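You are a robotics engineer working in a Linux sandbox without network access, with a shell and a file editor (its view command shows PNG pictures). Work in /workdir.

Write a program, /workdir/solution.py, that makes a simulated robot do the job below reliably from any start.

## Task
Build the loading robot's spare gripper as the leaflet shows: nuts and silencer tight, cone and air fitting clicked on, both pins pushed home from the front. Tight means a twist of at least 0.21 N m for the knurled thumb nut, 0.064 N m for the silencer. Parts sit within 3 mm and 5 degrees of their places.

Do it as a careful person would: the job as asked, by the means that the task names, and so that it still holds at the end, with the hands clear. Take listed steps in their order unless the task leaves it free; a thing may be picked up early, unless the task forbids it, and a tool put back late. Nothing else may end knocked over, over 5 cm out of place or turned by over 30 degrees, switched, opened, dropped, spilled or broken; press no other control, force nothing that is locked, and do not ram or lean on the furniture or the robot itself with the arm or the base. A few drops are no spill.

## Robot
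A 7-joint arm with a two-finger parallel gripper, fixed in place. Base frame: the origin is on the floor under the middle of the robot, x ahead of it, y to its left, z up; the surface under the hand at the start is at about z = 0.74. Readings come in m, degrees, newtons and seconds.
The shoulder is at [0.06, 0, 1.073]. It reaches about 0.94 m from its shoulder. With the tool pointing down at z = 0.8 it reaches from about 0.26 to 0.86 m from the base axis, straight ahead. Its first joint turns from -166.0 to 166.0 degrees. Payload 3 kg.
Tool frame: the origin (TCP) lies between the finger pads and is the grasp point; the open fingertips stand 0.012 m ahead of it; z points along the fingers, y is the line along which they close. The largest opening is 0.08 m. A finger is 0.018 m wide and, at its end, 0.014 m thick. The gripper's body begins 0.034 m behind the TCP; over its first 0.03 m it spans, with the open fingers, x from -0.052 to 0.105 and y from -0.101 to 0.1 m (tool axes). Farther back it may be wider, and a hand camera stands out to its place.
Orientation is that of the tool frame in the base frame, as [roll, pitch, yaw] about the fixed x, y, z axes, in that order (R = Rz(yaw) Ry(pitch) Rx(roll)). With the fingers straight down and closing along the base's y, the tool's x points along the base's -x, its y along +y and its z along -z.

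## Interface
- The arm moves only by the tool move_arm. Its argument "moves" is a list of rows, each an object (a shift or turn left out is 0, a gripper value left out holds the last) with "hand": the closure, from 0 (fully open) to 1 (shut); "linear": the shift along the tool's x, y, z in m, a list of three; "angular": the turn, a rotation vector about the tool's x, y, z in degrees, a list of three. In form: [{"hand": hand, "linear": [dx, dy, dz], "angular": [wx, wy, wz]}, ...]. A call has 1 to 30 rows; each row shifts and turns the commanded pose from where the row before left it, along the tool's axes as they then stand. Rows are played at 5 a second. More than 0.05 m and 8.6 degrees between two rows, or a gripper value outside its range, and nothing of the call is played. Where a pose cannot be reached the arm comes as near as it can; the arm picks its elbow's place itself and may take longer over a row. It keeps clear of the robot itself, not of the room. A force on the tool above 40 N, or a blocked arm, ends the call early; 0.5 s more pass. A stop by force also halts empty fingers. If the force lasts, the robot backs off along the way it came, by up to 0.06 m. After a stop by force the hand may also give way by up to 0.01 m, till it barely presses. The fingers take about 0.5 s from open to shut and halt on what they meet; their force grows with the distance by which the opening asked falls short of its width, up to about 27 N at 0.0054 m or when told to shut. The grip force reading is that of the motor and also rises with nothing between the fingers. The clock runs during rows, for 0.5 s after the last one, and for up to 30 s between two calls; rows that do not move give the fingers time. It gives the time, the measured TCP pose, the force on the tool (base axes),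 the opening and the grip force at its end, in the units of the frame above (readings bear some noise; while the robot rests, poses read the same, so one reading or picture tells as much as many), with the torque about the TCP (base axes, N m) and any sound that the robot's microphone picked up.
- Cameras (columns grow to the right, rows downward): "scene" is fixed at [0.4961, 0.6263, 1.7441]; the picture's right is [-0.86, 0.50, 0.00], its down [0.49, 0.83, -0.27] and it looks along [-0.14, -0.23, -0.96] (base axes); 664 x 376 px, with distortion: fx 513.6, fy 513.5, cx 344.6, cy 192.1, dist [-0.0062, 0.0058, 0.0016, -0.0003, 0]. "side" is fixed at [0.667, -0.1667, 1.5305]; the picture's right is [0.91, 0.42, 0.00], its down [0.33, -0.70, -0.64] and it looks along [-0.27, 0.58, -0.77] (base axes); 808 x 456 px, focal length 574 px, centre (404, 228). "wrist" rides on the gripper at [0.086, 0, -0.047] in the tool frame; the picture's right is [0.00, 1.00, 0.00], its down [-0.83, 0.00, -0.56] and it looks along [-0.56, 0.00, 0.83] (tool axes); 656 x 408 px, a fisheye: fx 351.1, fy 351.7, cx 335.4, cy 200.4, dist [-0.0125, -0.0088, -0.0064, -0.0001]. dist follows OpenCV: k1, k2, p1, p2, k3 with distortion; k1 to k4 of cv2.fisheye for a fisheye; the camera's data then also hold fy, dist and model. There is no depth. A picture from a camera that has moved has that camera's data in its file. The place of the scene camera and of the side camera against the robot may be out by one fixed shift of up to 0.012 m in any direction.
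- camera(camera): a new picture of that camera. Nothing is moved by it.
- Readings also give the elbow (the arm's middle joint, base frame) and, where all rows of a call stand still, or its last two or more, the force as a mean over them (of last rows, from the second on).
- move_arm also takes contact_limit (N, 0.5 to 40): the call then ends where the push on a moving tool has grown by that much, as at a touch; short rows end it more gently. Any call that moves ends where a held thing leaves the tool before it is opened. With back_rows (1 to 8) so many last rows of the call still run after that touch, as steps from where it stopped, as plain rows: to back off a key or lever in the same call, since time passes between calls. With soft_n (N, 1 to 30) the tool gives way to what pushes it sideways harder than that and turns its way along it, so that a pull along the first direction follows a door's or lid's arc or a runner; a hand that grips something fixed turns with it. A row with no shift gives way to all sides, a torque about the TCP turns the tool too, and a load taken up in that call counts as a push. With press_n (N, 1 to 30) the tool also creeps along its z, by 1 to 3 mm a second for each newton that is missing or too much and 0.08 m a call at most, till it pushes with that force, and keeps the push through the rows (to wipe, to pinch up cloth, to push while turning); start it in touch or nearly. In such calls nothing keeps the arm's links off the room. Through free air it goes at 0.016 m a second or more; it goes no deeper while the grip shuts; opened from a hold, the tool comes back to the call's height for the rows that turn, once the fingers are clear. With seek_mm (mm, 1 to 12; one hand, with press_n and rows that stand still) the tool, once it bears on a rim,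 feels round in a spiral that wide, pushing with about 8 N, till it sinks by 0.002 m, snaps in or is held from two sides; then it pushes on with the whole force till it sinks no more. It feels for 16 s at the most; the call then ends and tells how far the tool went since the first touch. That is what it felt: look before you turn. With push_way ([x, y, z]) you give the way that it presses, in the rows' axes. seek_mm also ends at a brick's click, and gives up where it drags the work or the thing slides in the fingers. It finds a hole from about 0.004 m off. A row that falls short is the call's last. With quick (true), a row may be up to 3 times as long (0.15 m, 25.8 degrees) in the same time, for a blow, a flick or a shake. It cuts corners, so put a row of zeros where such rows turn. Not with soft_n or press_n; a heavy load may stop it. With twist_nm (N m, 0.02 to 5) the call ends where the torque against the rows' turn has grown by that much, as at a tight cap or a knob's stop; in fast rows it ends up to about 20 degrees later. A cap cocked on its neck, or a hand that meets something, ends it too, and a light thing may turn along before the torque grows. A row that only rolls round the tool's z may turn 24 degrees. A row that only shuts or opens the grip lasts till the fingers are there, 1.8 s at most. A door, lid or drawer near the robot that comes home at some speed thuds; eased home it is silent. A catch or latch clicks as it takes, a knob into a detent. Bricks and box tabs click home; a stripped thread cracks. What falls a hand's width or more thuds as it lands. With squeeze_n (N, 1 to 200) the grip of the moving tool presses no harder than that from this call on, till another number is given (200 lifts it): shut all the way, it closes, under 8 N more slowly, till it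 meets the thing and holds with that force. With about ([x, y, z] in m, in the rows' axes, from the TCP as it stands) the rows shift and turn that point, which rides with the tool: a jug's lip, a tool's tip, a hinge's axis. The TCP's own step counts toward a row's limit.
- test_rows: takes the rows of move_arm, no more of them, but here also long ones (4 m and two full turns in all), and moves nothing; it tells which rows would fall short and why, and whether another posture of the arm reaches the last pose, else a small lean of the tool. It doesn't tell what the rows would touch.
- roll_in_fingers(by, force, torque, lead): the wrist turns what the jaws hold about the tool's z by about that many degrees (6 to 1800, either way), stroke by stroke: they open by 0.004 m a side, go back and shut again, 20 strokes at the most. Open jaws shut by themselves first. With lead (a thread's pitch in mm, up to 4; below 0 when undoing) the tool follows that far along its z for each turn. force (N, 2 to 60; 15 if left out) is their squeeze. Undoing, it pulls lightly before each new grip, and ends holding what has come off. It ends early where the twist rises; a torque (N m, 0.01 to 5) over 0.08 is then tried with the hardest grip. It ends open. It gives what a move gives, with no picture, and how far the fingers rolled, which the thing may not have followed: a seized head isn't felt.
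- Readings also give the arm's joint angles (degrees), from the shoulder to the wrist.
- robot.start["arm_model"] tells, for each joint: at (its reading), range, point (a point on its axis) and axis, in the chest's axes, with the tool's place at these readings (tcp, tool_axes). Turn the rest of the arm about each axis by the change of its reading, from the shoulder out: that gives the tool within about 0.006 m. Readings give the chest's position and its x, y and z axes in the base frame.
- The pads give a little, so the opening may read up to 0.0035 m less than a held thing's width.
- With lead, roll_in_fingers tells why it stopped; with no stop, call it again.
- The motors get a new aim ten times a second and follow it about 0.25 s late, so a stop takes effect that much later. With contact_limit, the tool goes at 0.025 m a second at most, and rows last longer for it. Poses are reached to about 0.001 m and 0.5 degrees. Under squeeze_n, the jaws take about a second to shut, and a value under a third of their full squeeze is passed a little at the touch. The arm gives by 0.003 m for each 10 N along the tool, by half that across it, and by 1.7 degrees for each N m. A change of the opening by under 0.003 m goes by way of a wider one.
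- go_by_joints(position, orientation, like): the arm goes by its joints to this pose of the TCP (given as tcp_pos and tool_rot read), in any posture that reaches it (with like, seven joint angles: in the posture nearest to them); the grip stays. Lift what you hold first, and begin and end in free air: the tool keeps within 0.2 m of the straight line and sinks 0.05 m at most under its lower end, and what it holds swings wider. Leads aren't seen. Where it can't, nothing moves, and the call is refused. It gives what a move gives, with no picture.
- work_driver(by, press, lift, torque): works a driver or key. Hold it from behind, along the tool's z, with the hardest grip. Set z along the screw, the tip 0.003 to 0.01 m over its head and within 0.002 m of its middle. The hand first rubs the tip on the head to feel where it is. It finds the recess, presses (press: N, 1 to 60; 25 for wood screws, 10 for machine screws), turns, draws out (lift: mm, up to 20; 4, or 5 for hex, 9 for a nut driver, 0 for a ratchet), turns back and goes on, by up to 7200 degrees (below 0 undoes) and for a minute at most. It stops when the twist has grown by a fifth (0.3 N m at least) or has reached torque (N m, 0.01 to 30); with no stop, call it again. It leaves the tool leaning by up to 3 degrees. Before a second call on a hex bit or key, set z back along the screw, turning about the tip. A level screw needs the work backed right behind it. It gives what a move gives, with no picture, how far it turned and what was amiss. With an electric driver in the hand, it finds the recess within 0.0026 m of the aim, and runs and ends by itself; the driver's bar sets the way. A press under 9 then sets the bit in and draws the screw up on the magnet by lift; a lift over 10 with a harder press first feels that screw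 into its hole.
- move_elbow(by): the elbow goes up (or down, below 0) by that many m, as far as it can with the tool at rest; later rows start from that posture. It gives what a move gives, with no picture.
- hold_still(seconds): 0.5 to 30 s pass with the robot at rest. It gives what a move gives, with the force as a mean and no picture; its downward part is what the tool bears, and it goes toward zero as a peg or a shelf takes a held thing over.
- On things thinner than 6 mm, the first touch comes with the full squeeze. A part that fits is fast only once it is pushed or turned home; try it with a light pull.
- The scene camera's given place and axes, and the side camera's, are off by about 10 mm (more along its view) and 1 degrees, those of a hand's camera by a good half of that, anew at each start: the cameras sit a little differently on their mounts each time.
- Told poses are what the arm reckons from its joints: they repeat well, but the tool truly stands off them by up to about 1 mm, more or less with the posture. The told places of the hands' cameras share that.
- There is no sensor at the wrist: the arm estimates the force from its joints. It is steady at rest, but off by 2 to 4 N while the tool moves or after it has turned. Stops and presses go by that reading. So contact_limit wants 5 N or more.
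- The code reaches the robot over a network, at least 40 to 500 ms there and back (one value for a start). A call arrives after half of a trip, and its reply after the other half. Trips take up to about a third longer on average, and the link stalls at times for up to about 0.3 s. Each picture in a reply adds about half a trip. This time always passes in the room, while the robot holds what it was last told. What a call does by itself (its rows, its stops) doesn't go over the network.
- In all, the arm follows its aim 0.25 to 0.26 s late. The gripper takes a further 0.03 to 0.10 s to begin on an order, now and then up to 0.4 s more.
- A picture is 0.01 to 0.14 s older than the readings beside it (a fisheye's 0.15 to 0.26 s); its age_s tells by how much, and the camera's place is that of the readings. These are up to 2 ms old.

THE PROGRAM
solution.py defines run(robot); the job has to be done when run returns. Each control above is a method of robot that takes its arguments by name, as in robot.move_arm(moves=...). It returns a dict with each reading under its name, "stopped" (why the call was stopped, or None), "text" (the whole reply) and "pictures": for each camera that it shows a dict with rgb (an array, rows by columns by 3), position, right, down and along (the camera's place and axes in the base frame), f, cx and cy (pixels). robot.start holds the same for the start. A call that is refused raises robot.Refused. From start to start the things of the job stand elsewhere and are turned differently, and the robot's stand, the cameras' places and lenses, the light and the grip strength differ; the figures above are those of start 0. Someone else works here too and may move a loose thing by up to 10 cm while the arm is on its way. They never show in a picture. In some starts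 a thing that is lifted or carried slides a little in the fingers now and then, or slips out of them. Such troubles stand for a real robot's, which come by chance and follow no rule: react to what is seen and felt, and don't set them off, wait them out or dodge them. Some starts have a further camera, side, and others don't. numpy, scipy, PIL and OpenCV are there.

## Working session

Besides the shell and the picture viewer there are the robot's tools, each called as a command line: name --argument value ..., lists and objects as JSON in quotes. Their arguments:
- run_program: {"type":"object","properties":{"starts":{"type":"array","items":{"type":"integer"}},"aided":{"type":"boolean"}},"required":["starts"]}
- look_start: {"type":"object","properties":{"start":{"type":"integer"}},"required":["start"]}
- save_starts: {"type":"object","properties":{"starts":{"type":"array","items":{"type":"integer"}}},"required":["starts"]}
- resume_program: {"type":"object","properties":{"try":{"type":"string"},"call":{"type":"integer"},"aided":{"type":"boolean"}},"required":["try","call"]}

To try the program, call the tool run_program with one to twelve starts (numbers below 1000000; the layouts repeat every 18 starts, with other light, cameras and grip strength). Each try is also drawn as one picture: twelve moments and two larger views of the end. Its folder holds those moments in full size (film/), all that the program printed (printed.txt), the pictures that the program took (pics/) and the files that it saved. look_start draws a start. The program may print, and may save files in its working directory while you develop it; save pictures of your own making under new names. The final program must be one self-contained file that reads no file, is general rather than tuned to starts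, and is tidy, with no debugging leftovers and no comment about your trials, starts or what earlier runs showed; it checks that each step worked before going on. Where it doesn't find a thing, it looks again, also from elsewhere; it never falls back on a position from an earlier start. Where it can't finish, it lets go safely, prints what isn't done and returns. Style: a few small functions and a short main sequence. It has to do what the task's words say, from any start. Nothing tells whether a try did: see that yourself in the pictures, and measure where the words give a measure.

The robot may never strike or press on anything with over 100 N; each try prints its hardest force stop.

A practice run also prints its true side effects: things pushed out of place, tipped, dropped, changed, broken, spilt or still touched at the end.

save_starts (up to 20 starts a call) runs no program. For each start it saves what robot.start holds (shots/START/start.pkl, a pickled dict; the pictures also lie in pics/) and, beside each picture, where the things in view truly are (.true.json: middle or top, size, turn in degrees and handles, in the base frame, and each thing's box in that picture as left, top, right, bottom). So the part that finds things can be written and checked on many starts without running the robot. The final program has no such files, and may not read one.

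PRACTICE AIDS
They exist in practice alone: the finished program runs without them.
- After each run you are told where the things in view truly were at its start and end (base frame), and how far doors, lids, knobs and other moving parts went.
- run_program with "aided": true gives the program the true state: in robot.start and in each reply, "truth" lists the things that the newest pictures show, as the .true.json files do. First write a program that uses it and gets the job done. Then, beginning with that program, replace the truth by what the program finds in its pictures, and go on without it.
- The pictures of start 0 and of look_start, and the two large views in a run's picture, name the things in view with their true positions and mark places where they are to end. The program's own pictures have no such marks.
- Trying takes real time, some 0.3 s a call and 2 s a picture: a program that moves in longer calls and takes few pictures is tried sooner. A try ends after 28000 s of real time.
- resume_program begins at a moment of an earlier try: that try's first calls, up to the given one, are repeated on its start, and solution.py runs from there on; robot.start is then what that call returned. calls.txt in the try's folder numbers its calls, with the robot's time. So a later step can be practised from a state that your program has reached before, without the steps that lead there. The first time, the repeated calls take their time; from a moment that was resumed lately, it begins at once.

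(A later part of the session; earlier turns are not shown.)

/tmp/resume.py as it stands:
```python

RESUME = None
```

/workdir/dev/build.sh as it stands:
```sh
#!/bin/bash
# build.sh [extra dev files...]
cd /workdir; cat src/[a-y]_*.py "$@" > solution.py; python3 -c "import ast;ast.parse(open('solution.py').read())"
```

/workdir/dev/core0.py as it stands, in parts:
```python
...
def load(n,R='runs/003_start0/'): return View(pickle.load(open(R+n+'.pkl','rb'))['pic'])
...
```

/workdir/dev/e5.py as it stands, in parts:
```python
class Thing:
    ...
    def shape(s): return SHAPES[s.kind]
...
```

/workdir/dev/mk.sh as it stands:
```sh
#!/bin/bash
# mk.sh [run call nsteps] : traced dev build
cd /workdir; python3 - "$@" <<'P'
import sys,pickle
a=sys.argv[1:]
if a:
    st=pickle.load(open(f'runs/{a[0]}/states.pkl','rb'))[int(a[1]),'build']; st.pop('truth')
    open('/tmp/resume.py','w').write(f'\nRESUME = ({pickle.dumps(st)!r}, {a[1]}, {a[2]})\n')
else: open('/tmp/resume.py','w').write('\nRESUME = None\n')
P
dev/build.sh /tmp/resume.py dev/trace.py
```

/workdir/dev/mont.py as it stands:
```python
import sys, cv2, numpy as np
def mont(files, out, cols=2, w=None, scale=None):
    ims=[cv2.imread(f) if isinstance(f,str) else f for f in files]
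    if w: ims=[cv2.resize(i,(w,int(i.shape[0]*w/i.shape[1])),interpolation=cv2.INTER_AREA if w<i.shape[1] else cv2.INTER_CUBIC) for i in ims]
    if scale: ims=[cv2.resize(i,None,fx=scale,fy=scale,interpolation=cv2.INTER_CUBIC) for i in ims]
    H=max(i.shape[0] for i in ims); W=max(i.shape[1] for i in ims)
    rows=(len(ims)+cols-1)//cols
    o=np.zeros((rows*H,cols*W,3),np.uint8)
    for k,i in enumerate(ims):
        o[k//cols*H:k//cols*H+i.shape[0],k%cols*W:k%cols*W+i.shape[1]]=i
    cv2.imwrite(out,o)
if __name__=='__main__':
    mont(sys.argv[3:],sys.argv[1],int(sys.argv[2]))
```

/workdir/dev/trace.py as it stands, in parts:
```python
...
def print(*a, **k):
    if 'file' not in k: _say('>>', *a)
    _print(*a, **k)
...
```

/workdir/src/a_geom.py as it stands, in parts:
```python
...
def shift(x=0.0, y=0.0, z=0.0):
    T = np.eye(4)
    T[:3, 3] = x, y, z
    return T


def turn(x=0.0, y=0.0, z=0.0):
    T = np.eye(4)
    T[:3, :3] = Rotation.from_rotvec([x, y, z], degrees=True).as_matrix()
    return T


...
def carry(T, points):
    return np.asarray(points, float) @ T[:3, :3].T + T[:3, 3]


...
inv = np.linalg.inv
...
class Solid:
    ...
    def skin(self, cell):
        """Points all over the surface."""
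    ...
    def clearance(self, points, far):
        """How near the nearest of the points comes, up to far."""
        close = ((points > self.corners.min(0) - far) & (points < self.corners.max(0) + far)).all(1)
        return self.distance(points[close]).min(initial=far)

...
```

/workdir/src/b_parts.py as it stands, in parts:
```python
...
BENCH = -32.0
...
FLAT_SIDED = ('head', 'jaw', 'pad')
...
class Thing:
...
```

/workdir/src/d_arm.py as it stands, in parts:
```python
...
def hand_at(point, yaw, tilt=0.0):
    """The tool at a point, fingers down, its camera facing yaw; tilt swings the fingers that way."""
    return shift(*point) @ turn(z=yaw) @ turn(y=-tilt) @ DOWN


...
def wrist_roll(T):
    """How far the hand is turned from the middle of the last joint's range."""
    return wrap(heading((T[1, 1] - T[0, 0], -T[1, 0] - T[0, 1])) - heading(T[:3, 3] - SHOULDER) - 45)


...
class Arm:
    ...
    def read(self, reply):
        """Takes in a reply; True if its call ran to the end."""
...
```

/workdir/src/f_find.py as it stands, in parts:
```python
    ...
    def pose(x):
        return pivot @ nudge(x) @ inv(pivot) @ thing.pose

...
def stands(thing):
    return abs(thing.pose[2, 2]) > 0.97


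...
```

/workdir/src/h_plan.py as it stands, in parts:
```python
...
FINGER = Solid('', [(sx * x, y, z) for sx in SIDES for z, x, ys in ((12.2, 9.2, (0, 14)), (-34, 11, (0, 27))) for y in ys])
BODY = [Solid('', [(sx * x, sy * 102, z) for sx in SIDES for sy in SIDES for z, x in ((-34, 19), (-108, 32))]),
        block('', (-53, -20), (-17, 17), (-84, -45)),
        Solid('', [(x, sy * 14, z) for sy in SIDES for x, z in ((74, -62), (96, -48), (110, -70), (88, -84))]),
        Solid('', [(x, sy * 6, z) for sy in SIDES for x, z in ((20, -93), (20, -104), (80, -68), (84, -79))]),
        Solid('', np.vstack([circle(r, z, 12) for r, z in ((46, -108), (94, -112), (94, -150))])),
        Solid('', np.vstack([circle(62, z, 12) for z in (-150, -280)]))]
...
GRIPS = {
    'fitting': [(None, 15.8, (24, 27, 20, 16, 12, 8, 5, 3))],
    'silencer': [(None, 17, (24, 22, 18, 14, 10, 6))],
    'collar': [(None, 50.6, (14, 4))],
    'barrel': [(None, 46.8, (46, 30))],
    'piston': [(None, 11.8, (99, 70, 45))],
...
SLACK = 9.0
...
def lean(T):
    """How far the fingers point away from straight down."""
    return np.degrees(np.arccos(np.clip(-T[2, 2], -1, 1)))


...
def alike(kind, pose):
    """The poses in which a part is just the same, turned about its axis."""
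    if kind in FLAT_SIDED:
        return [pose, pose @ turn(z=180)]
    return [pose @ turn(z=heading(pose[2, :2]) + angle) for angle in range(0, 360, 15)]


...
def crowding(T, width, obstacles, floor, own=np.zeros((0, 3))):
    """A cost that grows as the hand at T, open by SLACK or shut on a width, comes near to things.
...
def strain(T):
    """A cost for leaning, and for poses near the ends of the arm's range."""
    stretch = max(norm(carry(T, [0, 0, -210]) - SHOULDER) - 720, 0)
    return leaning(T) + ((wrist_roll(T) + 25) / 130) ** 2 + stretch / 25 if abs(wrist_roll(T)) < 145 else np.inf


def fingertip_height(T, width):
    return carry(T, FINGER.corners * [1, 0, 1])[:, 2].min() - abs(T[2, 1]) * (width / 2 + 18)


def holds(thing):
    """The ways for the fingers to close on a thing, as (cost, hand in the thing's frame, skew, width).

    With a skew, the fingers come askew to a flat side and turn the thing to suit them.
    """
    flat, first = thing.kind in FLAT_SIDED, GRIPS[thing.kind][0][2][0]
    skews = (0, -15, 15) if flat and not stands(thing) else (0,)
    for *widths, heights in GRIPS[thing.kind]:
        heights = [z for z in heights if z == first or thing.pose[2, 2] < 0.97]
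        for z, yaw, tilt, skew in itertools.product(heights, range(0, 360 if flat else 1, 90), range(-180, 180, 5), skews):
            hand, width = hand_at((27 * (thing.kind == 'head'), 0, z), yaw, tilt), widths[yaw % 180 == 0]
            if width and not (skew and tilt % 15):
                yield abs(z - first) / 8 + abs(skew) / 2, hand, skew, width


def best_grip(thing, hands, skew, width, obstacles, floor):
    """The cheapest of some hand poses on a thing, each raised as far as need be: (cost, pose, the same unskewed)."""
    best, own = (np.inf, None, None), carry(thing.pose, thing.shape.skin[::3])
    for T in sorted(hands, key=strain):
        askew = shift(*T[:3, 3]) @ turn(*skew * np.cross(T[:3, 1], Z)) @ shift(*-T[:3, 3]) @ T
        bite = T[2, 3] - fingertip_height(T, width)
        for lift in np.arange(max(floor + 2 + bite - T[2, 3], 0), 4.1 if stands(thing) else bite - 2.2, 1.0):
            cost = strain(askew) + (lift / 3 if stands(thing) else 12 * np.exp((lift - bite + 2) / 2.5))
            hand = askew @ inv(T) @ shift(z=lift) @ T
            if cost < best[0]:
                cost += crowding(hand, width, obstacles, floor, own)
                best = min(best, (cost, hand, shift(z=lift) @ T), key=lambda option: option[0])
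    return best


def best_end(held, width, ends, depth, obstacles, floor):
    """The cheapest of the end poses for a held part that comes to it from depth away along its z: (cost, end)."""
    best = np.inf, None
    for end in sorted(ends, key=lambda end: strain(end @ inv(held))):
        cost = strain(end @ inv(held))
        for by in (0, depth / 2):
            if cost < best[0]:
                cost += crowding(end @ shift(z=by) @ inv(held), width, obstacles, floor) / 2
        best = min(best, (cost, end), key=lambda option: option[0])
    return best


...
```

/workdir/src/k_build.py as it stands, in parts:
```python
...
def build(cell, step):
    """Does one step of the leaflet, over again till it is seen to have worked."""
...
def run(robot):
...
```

```bash
cd /workdir; export OMP_NUM_THREADS=1; cat > /tmp/t22.py <<'E'
exec(open('dev/tools.py').read())
s,k=6,'fitting'
b,L=pickle.load(open(f'/tmp/found{s}.pkl','rb')); floor=b[2,3]+BENCH
L=[Thing(kk,T) for kk,T,_ in L]; t=[t for t in L if t.kind==k][0]; P=alike(k,t.pose)[0]
st=[t for t in L if t.kind=='stand'][0]; sil=[t for t in L if t.kind=='silencer'][0]
print([carry(inv(P)@st.pose,[x,0,15.8]) for x in (35,85)],carry(inv(P),sil.pose[:3,3]), P[2,3]-floor)
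others=[x for x in L if x is not t]
for z in (1,3,5,8):
  for yaw in (0,10,-10,20,-20):
    T=P@hand_at((0,0,z),0,-90); T=shift(*T[:3,3])@turn(z=yaw)@shift(*-T[:3,3])@T; width=15.8; out=[]
    for lift in (6,8):
        H=shift(z=lift)@T; w={}
        for o in others:
            p=carry(inv(H)@o.pose,o.shape.skin); ou=abs(p[:,1])-width/2
            f=FINGER.clearance(np.c_[p[:,0],ou-np.clip(ou,0,SLACK/2),p[:,2]],15); bd=[round(x.clearance(p,25),1) for x in BODY]
            if f<3: w['f'+o.kind]=round(float(f),1)
            if min(bd)<5: w[f'b{np.argmin(bd)}'+o.kind]=float(min(bd))
        out.append(w)
    print(z,yaw,round(lean(T)),round(wrist_roll(T)),out)
E
python3 /tmp/t22.py
```

```text
[array([  4.25,   5.87, -16.79]), array([  3.87, -20.81,  25.49])] [ -5.33 -21.5   25.54] 11.590379840346145
1 0 1 30 [{'fstand': 0.0}, {'fstand': 0.0}]
1 10 1 40 [{'fstand': 0.3}, {'fstand': 0.4}]
1 -10 1 20 [{'fstand': -1.6, 'fsilencer': 2.0}, {'fstand': -1.6, 'fsilencer': 2.1}]
1 20 1 50 [{'fstand': 1.0}, {'fstand': 1.1}]
1 -20 1 10 [{'fstand': -3.9, 'fsilencer': -2.7}, {'fstand': -3.9, 'fsilencer': -2.6}]
3 0 1 30 [{'fstand': 0.0}, {'fstand': 0.1}]
3 10 1 40 [{'fstand': 1.4}, {'fstand': 1.5}]
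3 -10 1 20 [{'fstand': -1.5, 'fsilencer': 0.1}, {'fstand': -1.5, 'fsilencer': 0.1}]
3 20 1 50 [{'fstand': 1.4}, {'fstand': 2.0}]
3 -20 1 10 [{'fstand': -5.2, 'fsilencer': -4.5}, {'fstand': -5.1, 'fsilencer': -4.5}]
5 0 1 30 [{'fstand': 0.3, 'fsilencer': 2.1}, {'fstand': 0.4, 'fsilencer': 2.2}]
5 10 1 40 [{'fstand': 1.5}, {}]
5 -10 1 20 [{'fstand': -3.5, 'fsilencer': -1.9}, {'fstand': -3.4, 'fsilencer': -1.8}]
5 20 1 50 [{'fstand': 1.5}, {}]
5 -20 1 10 [{'fstand': -6.7, 'fsilencer': -6.2}, {'fstand': -6.6, 'fsilencer': -6.1}]
8 0 1 30 [{'fstand': -2.7, 'fsilencer': -0.9}, {'fstand': -2.6, 'fsilencer': -0.8}]
8 10 1 40 [{'fstand': 0.7, 'fsilencer': 2.6}, {'fstand': 0.8, 'fsilencer': 2.7}]
8 -10 1 20 [{'fstand': -6.4, 'fsilencer': -4.9}, {'fstand': -6.4, 'fsilencer': -4.8}]
8 20 1 50 [{'fstand': 1.5}, {}]
8 -20 1 10 [{'fstand': -7.9, 'fsilencer': -8.7}, {'fstand': -7.9, 'fsilencer': -8.2}]
```

```bash
cd /workdir; export OMP_NUM_THREADS=1; python3 - <<'E'
s=open('src/h_plan.py').read()
a=s.index("def holds(thing)"); b=s.index("def best_end")
s=s[:a]+'''def holds(thing):
    """The ways for the fingers to close on a thing, as (cost, hand in the thing's frame, skew, width).

    With a skew (a sideways lean and a yaw), the fingers come askew to a lying thing and turn it to suit them.
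    """
    flat, first = thing.kind in FLAT_SIDED, GRIPS[thing.kind][0][2][0]
    skews = [(0, 0), (0, -15), (0, 15), (-15, 0), (15, 0)][:1 if stands(thing) else 5 if flat else 3]
    for *widths, heights in GRIPS[thing.kind]:
        heights = [z for z in heights if z == first or thing.pose[2, 2] < 0.97]
        for z, yaw, tilt, skew in itertools.product(heights, range(0, 360 if flat else 1, 90), range(-180, 180, 5), skews):
            width = widths[yaw % 180 == 0]
            if width and not (any(skew) and tilt % 15):
                yield abs(z - first) / 8 + 8 * any(skew), hand_at((27 * (thing.kind == 'head'), 0, z), yaw, tilt), skew, width


def best_grip(thing, hands, skew, width, obstacles, floor):
    """The cheapest of some hand poses on a thing, each raised as far as need be: (cost, pose, the same unskewed)."""
    best, own = (np.inf, None, None), carry(thing.pose, thing.shape.skin[::3])
    for T in sorted(hands, key=strain):
        askew = turn(*(skew[0] * np.cross(T[:3, 1], Z) + skew[1] * Z) @ T[:3, :3])
        bite = T[2, 3] - fingertip_height(T, width)
        for lift in np.arange(4 if stands(thing) else bite - 2.5, max(floor + 2 + bite - T[2, 3], 0) - 0.1, -1.0):
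            square = shift(z=lift) @ T
            cost = strain(square @ askew) + (lift / 3 if stands(thing) else 12 * np.exp((lift - bite + 2) / 2.5))
            cost += crowding(square @ askew, width, obstacles, floor, own)
            if cost > best[0] + 1.5 or np.isinf(cost):
                break
            best = min(best, (cost, square @ askew, square), key=lambda option: option[0])
    return best


'''+s[b:]
s=s.replace("if cost > best[0] + 1.5 or np.isinf(cost):","if np.isinf(cost) or stands(thing) and cost > best[0] + 1.4:")
open('src/h_plan.py','w').write(s)
E
(for s in 0 4 6 9; do python3 dev/fake.py $s; done > /tmp/o1.txt 2>&1 &) ; for s in 12 13 14 16; do python3 dev/fake.py $s; done > /tmp/o2.txt 2>&1; sleep 15; cat /tmp/o1.txt /tmp/o2.txt
```

```text
  plan jaw c10.8 lean 2/2 at [-9. -0. 46.]
  set down jaw [357. -93. -23.] [ 0.1  1.  -0.1] lean 2.0 cpu 15
  plan jaw c22.6 lean 33/60 at [-13.  -0.  73.]
The gripper is built.
0 calls 357 t 724 cpu 38
  plan pin c18.4 lean 15/35 at [-5. -9. 66.]
The gripper is built.
4 calls 345 t 712 cpu 37
  plan fitting c20.1 lean 1/1 at [4. 5. 8.]
  set down fitting [337. -19. -23.] [ 0.5 -0.9  0. ] lean 1.0 cpu 20
  plan fitting c18.5 lean 29/60 at [ 6.  7. 27.]
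The gripper is built.
6 calls 358 t 725 cpu 55
  plan fitting c10.1 lean 0/0 at [ 4.  4. 20.]
  set down fitting [ 366. -155.  -23.] [0.5 0.9 0. ] lean 0.0 cpu 18
  plan fitting c17.7 lean 45/45 at [ 5.  7. 27.]
The gripper is built.
9 calls 357 t 719 cpu 49
  plan jaw c35.6 lean 33/30 at [ 0.  7. 10.]
  set down jaw [  38. -150.  -15.] [-0.9 -0.5  0. ] lean 33.0 cpu 34
  plan jaw c14.3 lean 40/50 at [ 0.  3. 74.]
The gripper is built.
12 calls 359 t 749 cpu 58
  plan silencer c29.7 lean 49/50 at [-2. -8. 23.]
  plan pin c17.1 lean 21/47 at [-4. -8. 71.]
The gripper is built.
13 calls 354 t 719 cpu 32
  plan pin c19.9 lean 1/1 at [-3. -6. 20.]
  set down pin [  71. -133.  -22.] [ 0.1 -1.  -0. ] lean 1.0 cpu 72
The gripper is built.
14 calls 358 t 725 cpu 80
  plan silencer c12.6 lean 3/3 at [-2. -8.  5.]
  set down silencer [346. -37. -20.] [ 0.7 -0.7 -0.1] lean 3.0 cpu 10
  plan silencer c23.3 lean 47/50 at [-3. -9. 23.]
The gripper is built.
16 calls 369 t 751 cpu 47
```

```bash
cd /workdir; dev/mk.sh
```

```text
(no output)
```

run_program --starts '[19,18,24,31,32,30]' --aided true

```text
start 19: the program ran to its end; ended at 1267 s after 689 calls; force stops 0; side effects: none; picture: runs/012_start19/film.png
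truly, at the start (base frame, m): seal collar middle [0.714, 0.063, 0.744], turned 9.0 degrees; cylinder barrel middle [0.612, -0.156, 0.769], turned -158.0 degrees; piston middle [0.775, -0.081, 0.796], turned -87.0 degrees; return spring middle [0.369, -0.255, 0.756], turned 178.0 degrees; gripper head middle [0.384, -0.151, 0.758], turned -129.0 degrees; rod bush middle [0.662, -0.202, 0.759], turned -90.0 degrees; gripper jaw middle [0.488, -0.512, 0.782], turned -12.0 degrees; lock pin middle [0.269, -0.353, 0.756], turned -135.0 degrees; jaw pad middle [0.518, -0.462, 0.757], turned 150.0 degrees; gripper jaw middle [0.149, -0.387, 0.782], turned -80.0 degrees; lock pin middle [0.227, -0.395, 0.756], turned -135.0 degrees; jaw pad middle [0.426, -0.62, 0.757], turned 175.0 degrees; drive cone middle [0.722, -0.148, 0.754], turned -144.0 degrees; knurled thumb nut middle [0.546, -0.08, 0.75], turned -112.0 degrees; knurled thumb nut middle [0.619, -0.033, 0.75], turned -127.0 degrees; air fitting middle [0.332, -0.573, 0.765], turned -135.0 degrees
truly, at the end (base frame, m): seal collar middle [0.491, -0.308, 0.776], turned -24.0 degrees; cylinder barrel middle [0.492, -0.308, 0.809], turned -167.0 degrees; piston middle [0.492, -0.308, 0.844], turned -117.0 degrees; return spring middle [0.493, -0.308, 0.818], turned -173.0 degrees; gripper head middle [0.492, -0.308, 0.857], turned -135.0 degrees; rod bush middle [0.492, -0.308, 0.86], turned -30.0 degrees; gripper jaw middle [0.514, -0.286, 0.895], turned 45.0 degrees; lock pin middle [0.505, -0.277, 0.864], turned -137.0 degrees; jaw pad middle [0.471, -0.33, 0.925], turned -135.0 degrees; gripper jaw middle [0.47, -0.33, 0.895], turned 45.0 degrees; lock pin middle [0.461, -0.321, 0.864], turned -134.0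 degrees; jaw pad middle [0.514, -0.286, 0.925], turned -135.0 degrees; drive cone middle [0.492, -0.308, 0.9], turned -145.0 degrees; knurled thumb nut middle [0.548, -0.251, 0.864], turned 139.0 degrees; knurled thumb nut middle [0.435, -0.364, 0.865], turned 40.0 degrees; air fitting middle [0.496, -0.227, 0.781], turned -65.0 degrees
The gripper is built.

start 18: the program ran to its end; ended at 1203 s after 744 calls; force stops 0; side effects: none; picture: runs/012_start18/film.png
truly, at the start (base frame, m): seal collar middle [0.194, 0.629, 0.744], turned -111.0 degrees; cylinder barrel middle [0.244, 0.49, 0.769], turned 55.0 degrees; piston middle [0.196, 0.409, 0.796], turned 138.0 degrees; return spring middle [0.294, 0.675, 0.756], turned -70.0 degrees; gripper head middle [0.297, 0.286, 0.758], turned -42.0 degrees; rod bush middle [0.335, 0.54, 0.759], turned -78.0 degrees; gripper jaw middle [0.53, 0.47, 0.782], turned -171.0 degrees; lock pin middle [0.459, 0.163, 0.756], turned -45.0 degrees; jaw pad middle [0.462, 0.572, 0.757], turned -108.0 degrees; gripper jaw middle [0.665, 0.347, 0.745], turned -139.0 degrees; lock pin middle [0.502, 0.121, 0.756], turned -45.0 degrees; jaw pad middle [0.557, 0.229, 0.757], turned -160.0 degrees; drive cone middle [0.317, 0.615, 0.754], turned -50.0 degrees; knurled thumb nut middle [0.129, 0.432, 0.75], turned -36.0 degrees; knurled thumb nut middle [0.148, 0.546, 0.75], turned -10.0 degrees; air fitting middle [0.679, 0.226, 0.765], turned -45.0 degrees
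truly, at the end (base frame, m): seal collar middle [0.414, 0.386, 0.776], turned -66.0 degrees; cylinder barrel middle [0.414, 0.386, 0.809], turned 43.0 degrees; piston middle [0.414, 0.386, 0.844], turned 111.0 degrees; return spring middle [0.415, 0.387, 0.818], turned -100.0 degrees; gripper head middle [0.414, 0.385, 0.857], turned -45.0 degrees; rod bush middle [0.414, 0.386, 0.86], turned 0.0 degrees; gripper jaw middle [0.392, 0.407, 0.895], turned -45.0 degrees; lock pin middle [0.296, 0.265, 0.748], turned 140.0 degrees; jaw pad middle [0.462, 0.572, 0.757], turned -108.0 degrees; gripper jaw middle [0.436, 0.363, 0.895], turned 135.0 degrees; lock pin middle [0.502, 0.121, 0.756], turned -45.0 degrees; jaw pad middle [0.557, 0.229, 0.757], turned -160.0 degrees; drive cone middle [0.414, 0.386, 0.9], turned -80.0 degrees; knurled thumb nut middle [0.47, 0.329, 0.863], turned 11.0 degrees; knurled thumb nut middle [0.357, 0.442, 0.863], turned 56.0 degrees; air fitting middle [0.333, 0.39, 0.781], turned -65.0 degrees
Trying again: the fingers cannot get at the spring in its place.
Trying again: the fingers cannot get at the spring in its place.
Trying again: the fingers cannot get at the spring in its place.
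Trying again: the fingers cannot get at the spring in its place.
Trying again: the fingers cannot get at the spring in its place.
Trying again: the fingers cannot get at the spring in its place.
Trying again: the arm did not get to where it was sent.
Trying again: the arm did not get to where it was sent.
Trying again: the arm did not get to where it was sent.
Trying again: the arm did not get to where it was sent.
Trying again: the arm did not get to where it was sent.
Trying again: the arm did not get to where it was sent.
Trying again: the arm did not get to where it was sent.
Trying again: the arm did not get to where it was sent.
Stopped: the pin is not in its place. Not fitted: pin, pin, pad, pad.

start 24: the program ran to its end; ended at 993 s after 627 calls; force stops 0; side effects: none; picture: runs/012_start24/film.png
truly, at the start (base frame, m): seal collar middle [0.215, 0.584, 0.744], turned 132.0 degrees; cylinder barrel middle [0.53, 0.483, 0.769], turned -12.0 degrees; piston middle [0.418, 0.602, 0.796], turned -167.0 degrees; return spring middle [0.385, 0.33, 0.756], turned 170.0 degrees; gripper head middle [0.192, 0.458, 0.758], turned 124.0 degrees; rod bush middle [0.334, 0.697, 0.759], turned 87.0 degrees; gripper jaw middle [0.472, 0.523, 0.782], turned 62.0 degrees; lock pin middle [0.424, 0.269, 0.756], turned -45.0 degrees; jaw pad middle [0.513, 0.16, 0.757], turned 130.0 degrees; gripper jaw middle [0.506, 0.368, 0.782], turned 131.0 degrees; lock pin middle [0.466, 0.227, 0.756], turned -45.0 degrees; jaw pad middle [0.302, 0.364, 0.757], turned -68.0 degrees; drive cone middle [0.205, 0.8, 0.754], turned -7.0 degrees; knurled thumb nut middle [0.119, 0.635, 0.75], turned -62.0 degrees; knurled thumb nut middle [0.125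, 0.761, 0.75], turned -5.0 degrees; air fitting middle [0.657, 0.3, 0.752], turned -167.0 degrees
truly, at the end (base frame, m): seal collar middle [0.378, 0.491, 0.776], turned 35.0 degrees; cylinder barrel middle [0.378, 0.491, 0.809], turned 113.0 degrees; piston middle [0.378, 0.492, 0.844], turned -160.0 degrees; return spring middle [0.378, 0.492, 0.818], turned -166.0 degrees; gripper head middle [0.378, 0.492, 0.857], turned 135.0 degrees; rod bush middle [0.378, 0.491, 0.86], turned 150.0 degrees; gripper jaw middle [0.472, 0.523, 0.782], turned 62.0 degrees; lock pin middle [0.424, 0.269, 0.756], turned -45.0 degrees; jaw pad middle [0.513, 0.16, 0.757], turned 130.0 degrees; gripper jaw middle [0.506, 0.368, 0.782], turned 131.0 degrees; lock pin middle [0.466, 0.227, 0.756], turned -45.0 degrees; jaw pad middle [0.302, 0.364, 0.757], turned -68.0 degrees; drive cone middle [0.205, 0.8, 0.754], turned -7.0 degrees; knurled thumb nut middle [0.322, 0.548, 0.863], turned 18.0 degrees; knurled thumb nut middle [0.435, 0.435, 0.863], turned 56.0 degrees; air fitting middle [0.298, 0.496, 0.781], turned -113.0 degrees
Trying again: the arm did not get to where it was sent.
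Trying again: the arm did not get to where it was sent.
Trying again: the arm did not get to where it was sent.
Trying again: the arm did not get to where it was sent.
Trying again: the arm did not get to where it was sent.
Trying again: the arm did not get to where it was sent.
Trying again: the arm did not get to where it was sent.
Trying again: the arm did not get to where it was sent.
Stopped: the cone is not in its place. Not fitted: cone, jaw, jaw, pin, pin, pad, pad.

start 31: the program ran to its end; ended at 472 s after 324 calls; force stops 0; side effects: none; picture: runs/012_start31/film.png
truly, at the start (base frame, m): seal collar middle [0.408, 0.551, 0.744], turned 96.0 degrees; cylinder barrel middle [0.213, 0.503, 0.769], turned -69.0 degrees; piston middle [0.132, 0.74, 0.796], turned 136.0 degrees; return spring middle [0.08, 0.489, 0.756], turned -161.0 degrees; gripper head middle [0.286, 0.339, 0.758], turned -47.0 degrees; rod bush middle [0.146, 0.58, 0.759], turned 63.0 degrees; gripper jaw middle [0.383, 0.134, 0.782], turned -145.0 degrees; lock pin middle [0.424, 0.199, 0.756], turned -45.0 degrees; jaw pad middle [0.691, 0.377, 0.757], turned -62.0 degrees; gripper jaw middle [0.52, 0.239, 0.782], turned 108.0 degrees; lock pin middle [0.466, 0.156, 0.756], turned -45.0 degrees; jaw pad middle [0.62, 0.178, 0.757], turned 57.0 degrees; drive cone middle [0.161, 0.655, 0.754], turned -43.0 degrees; knurled thumb nut middle [0.154, 0.435, 0.75], turned -50.0 degrees; knurled thumb nut middle [0.049, 0.59, 0.75], turned -60.0 degrees; air fitting middle [0.643, 0.262, 0.765], turned -45.0 degrees
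truly, at the end (base frame, m): seal collar middle [0.378, 0.421, 0.776], turned 98.0 degrees; cylinder barrel middle [0.378, 0.421, 0.809], turned -100.0 degrees; piston middle [0.378, 0.421, 0.844], turned 101.0 degrees; return spring middle [0.378, 0.423, 0.818], turned 150.0 degrees; gripper head middle [0.238, 0.286, 0.758], turned -50.0 degrees; rod bush middle [0.146, 0.58, 0.759], turned 63.0 degrees; gripper jaw middle [0.383, 0.134, 0.782], turned -145.0 degrees; lock pin middle [0.424, 0.199, 0.756], turned -45.0 degrees; jaw pad middle [0.691, 0.377, 0.757], turned -62.0 degrees; gripper jaw middle [0.52, 0.239, 0.782], turned 108.0 degrees; lock pin middle [0.466, 0.156, 0.756], turned -45.0 degrees; jaw pad middle [0.62, 0.178, 0.757], turned 57.0 degrees; drive cone middle [0.161, 0.655, 0.754], turned -43.0 degrees; knurled thumb nut middle [0.154, 0.435, 0.75], turned -50.0 degrees; knurled thumb nut middle [0.049, 0.59, 0.75], turned -60.0 degrees; air fitting middle [0.298, 0.425, 0.781], turned -60.0 degrees
Trying again: the fingers cannot get at the spring in its place.
Trying again: the fingers cannot get at the spring in its place.
Trying again: the fingers cannot get at the spring in its place.
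Trying again: the fingers cannot get at the spring in its place.
Trying again: the fingers cannot get at the spring in its place.
Trying again: the fingers cannot get at the spring in its place.
Trying again: the fingers cannot get at the spring in its place.
Stopped: the spring is not in its place. Not fitted: spring, head, nut, nut, bush, cone, jaw, jaw, pin, pin, pad, pad.

start 32: the program ran to its end; ended at 1808 s after 1027 calls; force stops 0; side effects: none; picture: runs/012_start32/film.png
truly, at the start (base frame, m): seal collar middle [0.373, -0.009, 0.744], turned -171.0 degrees; cylinder barrel middle [0.562, -0.052, 0.769], turned -101.0 degrees; piston middle [0.503, -0.325, 0.796], turned -19.0 degrees; return spring middle [0.567, -0.154, 0.756], turned 21.0 degrees; gripper head middle [0.325, -0.195, 0.758], turned 165.0 degrees; rod bush middle [0.43, -0.362, 0.759], turned 41.0 degrees; gripper jaw middle [0.09, -0.5, 0.782], turned 59.0 degrees; lock pin middle [0.042, -0.374, 0.748], turned -68.0 degrees; jaw pad middle [0.355, -0.504, 0.757], turned -133.0 degrees; gripper jaw middle [0.403, -0.399, 0.782], turned -103.0 degrees; lock pin middle [0.015, -0.466, 0.756], turned -135.0 degrees; jaw pad middle [0.29, -0.581, 0.757], turned 32.0 degrees; drive cone middle [0.493, -0.253, 0.754], turned 154.0 degrees; knurled thumb nut middle [0.473, -0.163, 0.75], turned -140.0 degrees; knurled thumb nut middle [0.469, -0.055, 0.75], turned 164.0 degrees; air fitting middle [0.12, -0.643, 0.765], turned -135.0 degrees
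truly, at the end (base frame, m): seal collar middle [0.279, -0.379, 0.776], turned 176.0 degrees; cylinder barrel middle [0.28, -0.378, 0.809], turned 151.0 degrees; piston middle [0.279, -0.378, 0.844], turned -52.0 degrees; return spring middle [0.278, -0.377, 0.818], turned -10.0 degrees; gripper head middle [0.279, -0.379, 0.857], turned -135.0 degrees; rod bush middle [0.279, -0.378, 0.86], turned 44.0 degrees; gripper jaw middle [0.301, -0.357, 0.895], turned -135.0 degrees; lock pin middle [0.248, -0.392, 0.864], turned 44.0 degrees; jaw pad middle [0.257, -0.401, 0.925], turned -135.0 degrees; gripper jaw middle [0.257, -0.401, 0.895], turned -135.0 degrees; lock pin middle [0.292, -0.348, 0.864], turned -136.0 degrees; jaw pad middle [0.301, -0.357, 0.925], turned 45.0 degrees; drive cone middle [0.279, -0.378, 0.9], turned 123.0 degrees; knurled thumb nut middle [0.336, -0.322, 0.863], turned -72.0 degrees; knurled thumb nut middle [0.223, -0.435, 0.863], turned -146.0 degrees; air fitting middle [0.284, -0.298, 0.781], turned -134.0 degrees
Trying again: the pin slipped out of the fingers.
Trying again: the arm did not get to where it was sent.
The gripper is built.

start 30: the program ran to its end; ended at 368 s after 228 calls; force stops 0; side effects: none; picture: runs/012_start30/film.png
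truly, at the start (base frame, m): seal collar middle [0.108, 0.525, 0.744], turned 27.0 degrees; cylinder barrel middle [0.233, 0.616, 0.769], turned 160.0 degrees; piston middle [0.195, 0.807, 0.796], turned 125.0 degrees; return spring middle [0.201, 0.538, 0.756], turned 156.0 degrees; gripper head middle [0.221, 0.385, 0.758], turned -36.0 degrees; rod bush middle [0.275, 0.564, 0.759], turned -178.0 degrees; gripper jaw middle [0.636, 0.394, 0.782], turned 143.0 degrees; lock pin middle [0.374, 0.195, 0.756], turned 140.0 degrees; jaw pad middle [0.311, 0.272, 0.757], turned 67.0 degrees; gripper jaw middle [0.459, 0.451, 0.756], turned 44.0 degrees; lock pin middle [0.431, 0.191, 0.756], turned -45.0 degrees; jaw pad middle [0.49, 0.28, 0.757], turned 1.0 degrees; drive cone middle [0.139, 0.711, 0.754], turned 60.0 degrees; knurled thumb nut middle [0.143, 0.58, 0.75], turned -43.0 degrees; knurled thumb nut middle [0.032, 0.558, 0.75], turned -12.0 degrees; air fitting middle [0.608, 0.297, 0.765], turned -45.0 degrees
truly, at the end (base frame, m): seal collar middle [0.343, 0.456, 0.776], turned 50.0 degrees; cylinder barrel middle [0.344, 0.456, 0.809], turned 157.0 degrees; piston middle [0.195, 0.807, 0.796], turned 125.0 degrees; return spring middle [0.201, 0.538, 0.756], turned 156.0 degrees; gripper head middle [0.221, 0.385, 0.758], turned -36.0 degrees; rod bush middle [0.275, 0.564, 0.759], turned -178.0 degrees; gripper jaw middle [0.636, 0.394, 0.782], turned 143.0 degrees; lock pin middle [0.374, 0.195, 0.756], turned 140.0 degrees; jaw pad middle [0.311, 0.272, 0.757], turned 67.0 degrees; gripper jaw middle [0.459, 0.451, 0.756], turned 44.0 degrees; lock pin middle [0.431, 0.191, 0.756], turned -45.0 degrees; jaw pad middle [0.49, 0.28, 0.757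], turned 1.0 degrees; drive cone middle [0.139, 0.711, 0.754], turned 60.0 degrees; knurled thumb nut middle [0.143, 0.58, 0.75], turned -43.0 degrees; knurled thumb nut middle [0.032, 0.558, 0.75], turned -12.0 degrees; air fitting middle [0.262, 0.46, 0.781], turned 108.0 degrees
Trying again: the arm did not get to where it was sent.
Trying again: the arm did not get to where it was sent.
Trying again: the arm did not get to where it was sent.
Trying again: the arm did not get to where it was sent.
Trying again: the arm did not get to where it was sent.
Trying again: the arm did not get to where it was sent.
Trying again: the arm did not get to where it was sent.
Trying again: the arm did not get to where it was sent.
Stopped: the piston is not in its place. Not fitted: piston, spring, head, nut, nut, bush, cone, jaw, jaw, pin, pin, pad, pad.
```

```bash
cd /workdir; cut -c1-200 runs/012_start19/trace.txt
```

```text
#30 45s   stock ['pin[190, -125, -16]z0.0 0.88', 'pin[249, -125, -15]z-0.0 0.84'] missing {}
#30 45s base [ 491.5 -307.2  771.8    0.     0.  -134.9] mount [ 1.9  3.9 12.2  0.   0.4 -0.1]
#30 45s FITTING cpu 39
#32 82s   look True [0.79, 0.79] moved [ 0.2 -0.2  0.3 -0.   0.   0.1] err [-0.5  0.4 -0.3] tilt 0
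#33 82s   plan fitting[300, 75, -7] 0.70 c4.4 lean 0/0 roll -31/2 w15.8 at [-0. -0. 27.]
#38 90s   grasp w 16.2 off [ 0.4  0.5 -0.2 -0.  -0.1 -0.1] F [ 0.5 -0.7  0.1] g 38.0
#41 96s   regard [ 0.6 -0.1 -0.3  0.1 -0.3  0. ] 0.75 0.75 err [-0.1  0.4  0.4] tilt 0
#44 102s     ! ['heard: snap', "stopped in row 11: the force on the tool changed by as much as was asked; the commanded pose now lies on the row's line, as far along as the tool got"]
#44 102s   push True [17.4, 0.3] at [-0.2 -0.1  0.3] F [-2.1  0.3 -0.2]
#44 102s   fasten True  left 0.3 F [-2.1  0.3 -0.2]
#48 108s   inspect 0.1 [(0.1, 0.82), (4.3, 0.31), (7.1, 0.21)] err [-0.1 -0.5 -0.2] tilt 0
#48 108s SILENCER cpu 40
#50 113s   look True [0.85, 0.84] moved [-0.1  0.2  0.6 -0.  -0.   0.1] 
#51 113s   plan silencer[350, 75, -5] 0.80 c4.0 lean 0/0 roll -32/71 w17 at [-0. -0. 27.]
#56 121s   grasp w 16.2 off [ 0.2  0.6  0.1 -0.1  0.1  0.3] F [ 0.9 -0.5 -0.5] g 38.0
#59 129s   regard [-0.1 -0.   0.2  0.1 -1.5  0. ] 0.67 0.68 
#62 135s   push True [17.4, 2.9] at [0.  0.1 2.9] F [-0.7  0.6 -0.1]
#66 141s   thread caught 60 left 2.7
#146 244s   fasten True 50! 60 60! 60 60 60 60 60 60 52! 57! 60 36! 60 54! 56! left 1.7 F [ 0.1 -0.7  1.8]
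#150 252s   inspect 0.3 [(0.3, 0.71), (0.5, 0.71), (6.8, 0.21)] 
#150 252s COLLAR cpu 40
#152 257s   look True [0.94, 0.94] moved [ 0.3 -0.  -0.  -0.   0.   0.3] err [-0.4 -0.6 -0.1] tilt 0
#153 257s   plan collar[-420, -105, -28] 0.90 c2.4 lean 0/0 roll -21/-14 w50.6 at [-0.  0. 15.]
#159 267s   grasp w 49.7 off [-0.7  0.3 -0.2 -0.1  0.3  0.3] F [-0.4  1.4  0.7] g 38.0
#162 273s   regard [-0.2  0.  -0.4  0.1 -0.6  0. ] 0.78 0.78 err [-0.3  0.5 -0.9] tilt 0
#166 282s   push True [25.3, -0.8] at [-0.2 -0.5 -0.8] F [-1.3  1.1  1.8]
#168 285s   fasten True  left -0.8 F [-0.9  1.1  1.7]
#172 291s   inspect -0.5 [(-0.5, 0.79), (7.0, 0.28), (2.9, 0.25)] err [-0.9 -0.2  0.1] tilt 0
#172 291s BARREL cpu 41
#174 294s   look True [0.92, 0.93] moved [ -0.   -0.1   0.1  -0.    0.  -12.6] err [-0.2  0.4  0.1] tilt 0
#175 294s   plan barrel[-192, -21, -3] 0.96 c0.8 lean 0/0 roll -26/-15 w46.8 at [-0. -0. 46.]
#182 306s   grasp w 46.7 off [-0.2  0.1 -0.  -0.2 -0.4  0.1] F [-0.1  0.9 -0.5] g 38.2
#185 310s   regard [ 0.4 -0.1 -0.5  0.2 -0.3 -0. ] 0.84 0.84 err [ 0.4 -0.4  0.8] tilt 0
#187 316s   push True [17.2, 0.5] at [0.7 0.  0.5] F [-0.3  0.2 -0.7]
#189 319s   fasten True  left 0.3 F [-1.3  1.   2.7]
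#193 325s   inspect -0.3 [(-0.3, 0.94), (2.6, 0.53), (11.4, 0.39)] err [-0.2 -0.9  0.1] tilt 0
#193 325s PISTON cpu 41
#195 330s   look True [0.73, 0.76] moved [ 0.4 -0.2  0.   0.  -0.  -2.6] err [-0.3 -0.3 -0. ] tilt 0
#196 330s   plan piston[-361, 40, 24] 0.68 c0.9 lean 0/0 roll -18/-25 w11.8 at [-0. -0. 99.]
#202 339s   grasp w 11.6 off [ 0.1  0.2  0.2 -0.3  0.  -0. ] F [ 0.9  0.9 -0.2] g 37.5
#205 345s   regard [ 2.2 -0.1  0.4  0.3 -1.5  0. ] 0.75 0.75 err [-0.  -0.5 -0.6] tilt 0
#208 355s   push True [57.7, -0.3] at [ 1.   0.9 -0.3] F [-0.3 -0.8  1.9]
#210 358s   fasten True  left -0.3 F [-1.1 -1.5  0.9]
#214 363s   inspect 1.0 [(1.0, 0.7), (8.6, 0.53), (4.6, 0.52)] err [ 0.5 -0.2  0.1] tilt 0
#214 363s SPRING cpu 42
#216 366s   look True [0.81, 0.8] moved [ 1.2 -0.6  0.   0.   0.   2.7] err [-0.4  0.5 -0.8] tilt 0
#217 366s   plan spring[49, -123, -17] 0.93 c3.7 lean 0/0 roll -17/-12 w20.4 at [-0.  0. 30.]
#223 377s   grasp w 20.3 off [-0.2 -0.2  0.3 -0.  -0.5 -0.1] F [ 0.5 -0.6  1.9] g 37.8
#226 381s   regard [ 1.1 -0.  -1.4  0.1  1.  -0. ] 0.84 0.84 err [0.4 0.1 0.1] tilt 0
#230 392s   push True [105.9, 38.3] at [-0.6  1.  38.3] F [0.9 1.4 0.1]
#230 392s   fasten True  left 38.3 F [0.9 1.4 0.1]
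#234 398s   inspect 0.4 [(0.4, 0.75), (4.2, 0.7), (7.0, 0.64)] err [0.5 1.3 0.1] tilt 0
#234 398s HEAD cpu 43
#236 403s   look True [0.84, 0.84] moved [ 0.2 -0.3  0.  -0.  -0.  -0. ] err [-0.3  0.  -0. ] tilt 0
#237 403s   plan head[-35, -186, -14] 0.92 c3.0 lean 0/0 roll 27/33 w44 at [27. -0. 33.]
#244 414s   grasp w 44.0 off [-0.2  0.2  0.5  0.2 -0.1 -0.1] F [-1.1 -0.3 -1.1] g 38.4
#247 419s   regard [ 0.3  0.   0.2 -0.2  0.2  0. ] 0.84 0.84 err [-0.8  0.5  0.2] tilt 0
#250 429s   push True [68.9, -0.1] at [-0.4 -0.8 -0.1] F [ 0.6 -0.5 -3.2]
#252 433s   fasten True  left -0.2 F [-0.7  0.1  2.5]
#256 440s   inspect -0.4 [(-0.4, 0.91), (2.5, 0.4), (12.5, 0.17)] err [-0.2 -0.9  0.1] tilt 0
#256 440s NUT cpu 43
#258 444s   look True [0.83, 0.86] moved [  0.3  -0.5  -0.   -0.    0.  -31.6] err [-0.6  0.4  0.3] tilt 0
#259 444s   plan nut[-200, -122, -22] 0.83 c0.8 lean 0/0 roll -18/-2 w28.6 at [-0. -0. 20.]
#265 453s   grasp w 27.8 off [-0.5  0.  -0.3  0.   0.3 -0. ] F [-2.  -1.2  2. ] g 37.8
#268 458s   regard [-0.1 -0.1  0.1  0.  -1.7 -0. ] 0.84 0.86 err [-0.3 -0.3  0. ] tilt 0
#271 464s   push True [16.9, 7.7] at [ 0.1 -0.   7.7] F [-0.4  0.1  0.5]
#275 471s   thread caught 100 left 7.1
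#385 628s   fasten True 70! 98! 59! 100 72! 100! 87! 100 67! 100 100 89! 77! 101 89! 100 57! 100! 93! 67! 64! 96! left 1.6 F [-0.3  1.4  2.1]
#389 633s   inspect 0.5 [(0.5, 0.8), (3.2, 0.44), (7.2, 0.24)] err [-0.3 -0.2 -0.6] tilt 0
#389 633s NUT cpu 44
#391 637s   look True [0.81, 0.8] moved [ 0.4 -0.   0.   0.   0.  -0.2] err [-0.8  0.   0.2] tilt 0
#392 637s   plan nut[-285, -103, -22] 0.89 c0.9 lean 0/0 roll -26/25 w28.6 at [-0. -0. 20.]
#398 647s   grasp w 28.1 off [-0.1  0.3 -0.3  0.3 -0.3  0.4] F [-0.3  0.8  0.3] g 38.5
#401 652s   regard [ 0.1 -0.  -0.2  0.  -1.6 -0. ] 0.82 0.82 err [-0.2 -1.2 -0.3] tilt 1
#405 659s   push True [17.4, 7.3] at [ 0.2 -0.1  7.3] F [0.3 0.3 0.4]
#409 666s   thread caught 110 left 6.9
#499 796s   fasten True 86! 86! 110 72! 91! 106! 110 79! 51! 110 34! 110 85! 100! 93! 108! 90! 87! left 2.5 F [-0.6  2.4  1.7]
#503 801s   inspect 1.5 [(1.5, 0.88), (2.4, 0.66), (7.4, 0.25)] err [-0.1 -0.1 -1.6] tilt 0
#503 801s BUSH cpu 45
#505 805s   look True [0.83, 0.84] moved [  0.   -0.5   0.   -0.   -0.  -23.6] err [-0.2  0.  -0.4] tilt 0
#506 805s   plan bush[-195, 46, -13] 0.87 c3.2 lean 0/0 roll -53/29 w24.6 at [ 0.  0. 34.]
#512 815s   grasp w 24.6 off [-0.3  0.1 -0.1 -0.2  0.2 -0. ] F [-0.9 -0.8  0.9] g 38.1
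#515 819s   regard [ 1.1 -0.1 -1.   0.1 -1.   0. ] 0.8 0.8 err [0.5 0.2 0.5] tilt 0
#519 831s   push True [66.9, 0.8] at [-1.5 -0.2  0.8] F [-0.7  0.5 -0.5]
#521 834s   fasten True  left 0.5 F [-1.7  1.8  1.8]
#525 840s   inspect 0.6 [(0.6, 0.72), (4.7, 0.39), (8.2, 0.32)] err [-0.2 -0.9 -0.2] tilt 0
#525 840s CONE cpu 46
#527 845s   look True [0.82, 0.78] moved [ 0.3 -0.   0.   0.   0.   0.7] err [-0.4  0.2 -0.3] tilt 0
#528 845s   plan cone[-276, 51, -18] 0.89 c1.9 lean 0/0 roll -31/-14 w24 at [-0. -0. 15.]
#534 855s   grasp w 24.0 off [ 0.5 -0.5  0.2  0.4 -0.2  0. ] F [-2.  -0.2  2.8] g 37.5
#537 860s   regard [ 0.1 -0.  -0.4  0.   1.6  0. ] 0.8 0.8 err [ 0.  -0.5 -0. ] tilt 0
#539 865s     ! ['heard: snap', "stopped in row 14: the force on the tool changed by as much as was asked; the commanded pose now lies on the row's line, as far along as the tool got"]
#539 865s   push True [21.8, 0.5] at [-0.4 -0.4  0.5] F [-0.5  0.5  2.3]
#539 865s   fasten True  left 0.5 F [-0.5  0.5  2.3]
#543 870s   inspect 0.6 [(0.6, 0.71), (11.4, 0.3), (3.9, 0.29)] err [-0.2 -0.9 -0.1] tilt 0
#543 870s JAW cpu 46
#545 874s   look True [0.67, 0.67] moved [-0.6  0.5  0.   0.   0.  -0.1] err [-0.7  1.   0.3] tilt 0
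#546 874s   plan jaw[147, 143, 10] 0.75 c1.0 lean 0/0 roll -7/32 w31.6 at [-0. -0. 74.]
#552 884s   grasp w 31.9 off [-0.3  0.   0.3 -0.3  0.1  0.1] F [ 1.6 -1.2  0.2] g 38.3
#555 888s   regard [ 1.6 -0.1 -3.2  0.3 -0.1  0. ] 0.61 0.61 err [0.6 0.3 2.7] tilt 1
#558 912s     ! ['the tool went since the first touch: [0.0027, 0.0002, -0.0002]']
#561 931s     ! ['the tool went since the first touch: [-0.0029, -0.0024, -0.0003]']
#564 951s     ! ['the tool went since the first touch: [-0.0017, 0.0018, -0.0004]']
#565 952s   push True [30.2, 2.7, 2.3, 1.7] at [ 2.1 -0.   1.7] F [ 3.6 -2.8  2. ]
#567 955s   fasten True  left 1.7 F [ 3.1 -3.   2.6]
#571 962s   inspect -0.7 [(-0.7, 0.61), (3.1, 0.49), (8.0, 0.44)] err [-0.8  1.2  1. ] tilt 0
#571 962s JAW cpu 47
#573 967s   look True [0.69, 0.74] moved [ 0.1 -0.2  0.   0.  -0.   1.4] err [0.5 0.2 0.2] tilt 0
#574 967s   plan jaw[299, -186, 10] 0.71 c1.1 lean 0/0 roll -46/39 w31.6 at [ 0.  0. 74.]
#580 976s   grasp w 31.9 off [-0.3 -0.   0.4 -0.2 -0.1 -0.4] F [-1.6  2.   1.2] g 37.6
#583 982s   regard [ 1.3 -0.1 -2.8  0.2 -0.7  0. ] 0.51 0.51 err [1.3 0.3 1.9] tilt 1
#586 999s     ! ['the tool went since the first touch: [0.0027, -0.002, 0.0]', 'stopped in row 7: it sank and bears again, or is held from two sides; the commanded pose is now the measured one']
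#589 1018s     ! ['the tool went since the first touch: [-0.0026, 0.0029, -0.0003]']
#592 1038s     ! ['the tool went since the first touch: [-0.0012, -0.0038, -0.0001]']
#593 1039s   push True [30.0, 2.0, 3.5, 1.9, 1.6, 1.9] at [ 2.7 -0.9  1.9] F [5.6 0.1 1.5]
#595 1042s   fasten True  left 1.8 F [ 6.4 -1.   3.6]
#599 1049s   inspect -0.2 [(-0.2, 0.55), (7.6, 0.46), (4.3, 0.45)] err [-1.7  0.6  1. ] tilt 0
#599 1049s PIN cpu 47
#601 1062s   look True [0.93, 0.92] moved [ 0.5 -1.1  0.8  0.1 -1.3  0.2] err [-0.3 -0.1  1. ] tilt 5
#602 1062s   plan pin[189, -125, -15]z0.0 0.88 c13.7 lean 3/32 roll -29/-58 w15 at [-3.  -5.5 71.2]
#608 1076s   grasp w 14.6 off [-0.3  0.4  0.2  0.3  0.2  0. ] F [-0.7 -1.  -0.8] g 38.3
#611 1081s   regard [ 0.6 -0.   0.7  0.  -0.6  0. ] 0.71 0.71 err [-0.6 -0.7  0.7] tilt 35
#613 1091s   push True [55.8, 0.8] at [ 0.1 -1.3  0.8] F [-0.3 -0.2 -3. ]
#615 1094s   fasten True  left 0.7 F [ 0.1 -0.5 -2.8]
#619 1099s   inspect 0.8 [(0.8, 0.8), (3.3, 0.61), (7.0, 0.34)] err [ 0.6 -0.2  0.1] tilt 38
#619 1099s PIN cpu 61
#621 1108s   look True [0.88, 0.88] moved [ 1.6  1.1  1.   2.  -2.2  0.4] err [ 0.1 -0.3  1.1] tilt 5
#622 1108s   plan pin[249, -125, -15]z0.0 0.84 c13.1 lean 4/44 roll -21/-53 w15 at [-3.  -5.5 71.1]
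#628 1122s   grasp w 14.3 off [-0.1 -0.4  0.4  0.  -0.1  0.2] F [ 0.8 -0.8 -1.1] g 37.9
#631 1126s   regard [ 0.4  0.   0.6 -0.   0.4 -0. ] 0.68 0.74 err [ 0.3 -0.9  0.4] tilt 37
#633 1136s   push True [55.9, 1.0] at [0.2 0.3 1. ] F [-0.3 -0.3 -0.2]
#635 1139s   fasten True  left 1.0 F [ 0.3  0.2 -0.2]
#639 1144s   inspect 1.0 [(1.0, 0.82), (3.5, 0.64), (7.5, 0.33)] err [ 0.4 -0.1  0.1] tilt 45
#639 1144s PAD cpu 70
#641 1150s   look True [0.96, 0.96] moved [-0.2 -0.  -0.   0.   0.   0.2] err [-0.1  0.2 -0.3] tilt 0
#642 1150s   plan pad[268, 175, -15] 0.92 c2.5 lean 0/0 roll 9/32 w40.8 at [ 0. -0. 27.]
#648 1160s   grasp w 40.2 off [-0.  -0.5 -0.7  0.  -0.2  0.1] F [-0.6 -1.1  1. ] g 37.5
#651 1166s   regard [-0.2 -0.1  0.7  0.1  2.  -0. ] 0.88 0.88 err [-0.8 -0.2 -0.4] tilt 1
#655 1190s     ! ['the tool went since the first touch: [0.0011, 0.0017, 0.0]']
#657 1193s   push True [37.8, 25.3, -0.4] at [-2.4  0.  -0.3] F [-0.2 -0.5  1.2]
#659 1196s   fasten True  left -0.4 F [-1.1  2.2  5. ]
#663 1203s   inspect -0.2 [(-0.2, 0.9), (2.0, 0.72), (8.4, 0.54)] err [ 0.6 -0.2  0. ] tilt 2
#663 1203s PAD cpu 71
#665 1209s   look True [0.92, 0.92] moved [-0.2 -0.2  0.   0.   0.  -0. ] err [-0.4 -0.1 -0.3] tilt 0
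#666 1209s   plan pad[90, 128, -15] 0.97 c9.9 lean 20/20 roll -30/39 w40.8 at [-0.  0. 27.]
#672 1221s   grasp w 40.5 off [ 0.2 -0.4 -0.1  0.1 -0.2  0. ] F [-0.9  1.2  0.4] g 38.7
#675 1226s   regard [ 1.1 -0.   0.7 -0.  -2.6  0. ] 0.7 0.76 err [-0.4  0.1 -0.2] tilt 0
#679 1252s     ! ['the tool went since the first touch: [0.0024, -0.0007, 0.0001]']
#681 1254s   push True [38.5, 4.4, -0.2] at [-2.7  2.9 -0.3] F [-0.8  0.6  2.2]
#683 1257s   fasten True  left -0.4 F [-0.2  0.6  1.8]
#687 1264s   inspect 0.4 [(0.4, 0.9), (1.4, 0.82), (7.7, 0.53)] err [ 0.4 -1.5  0. ] tilt 0
#687 1264s >> The gripper is built.
```

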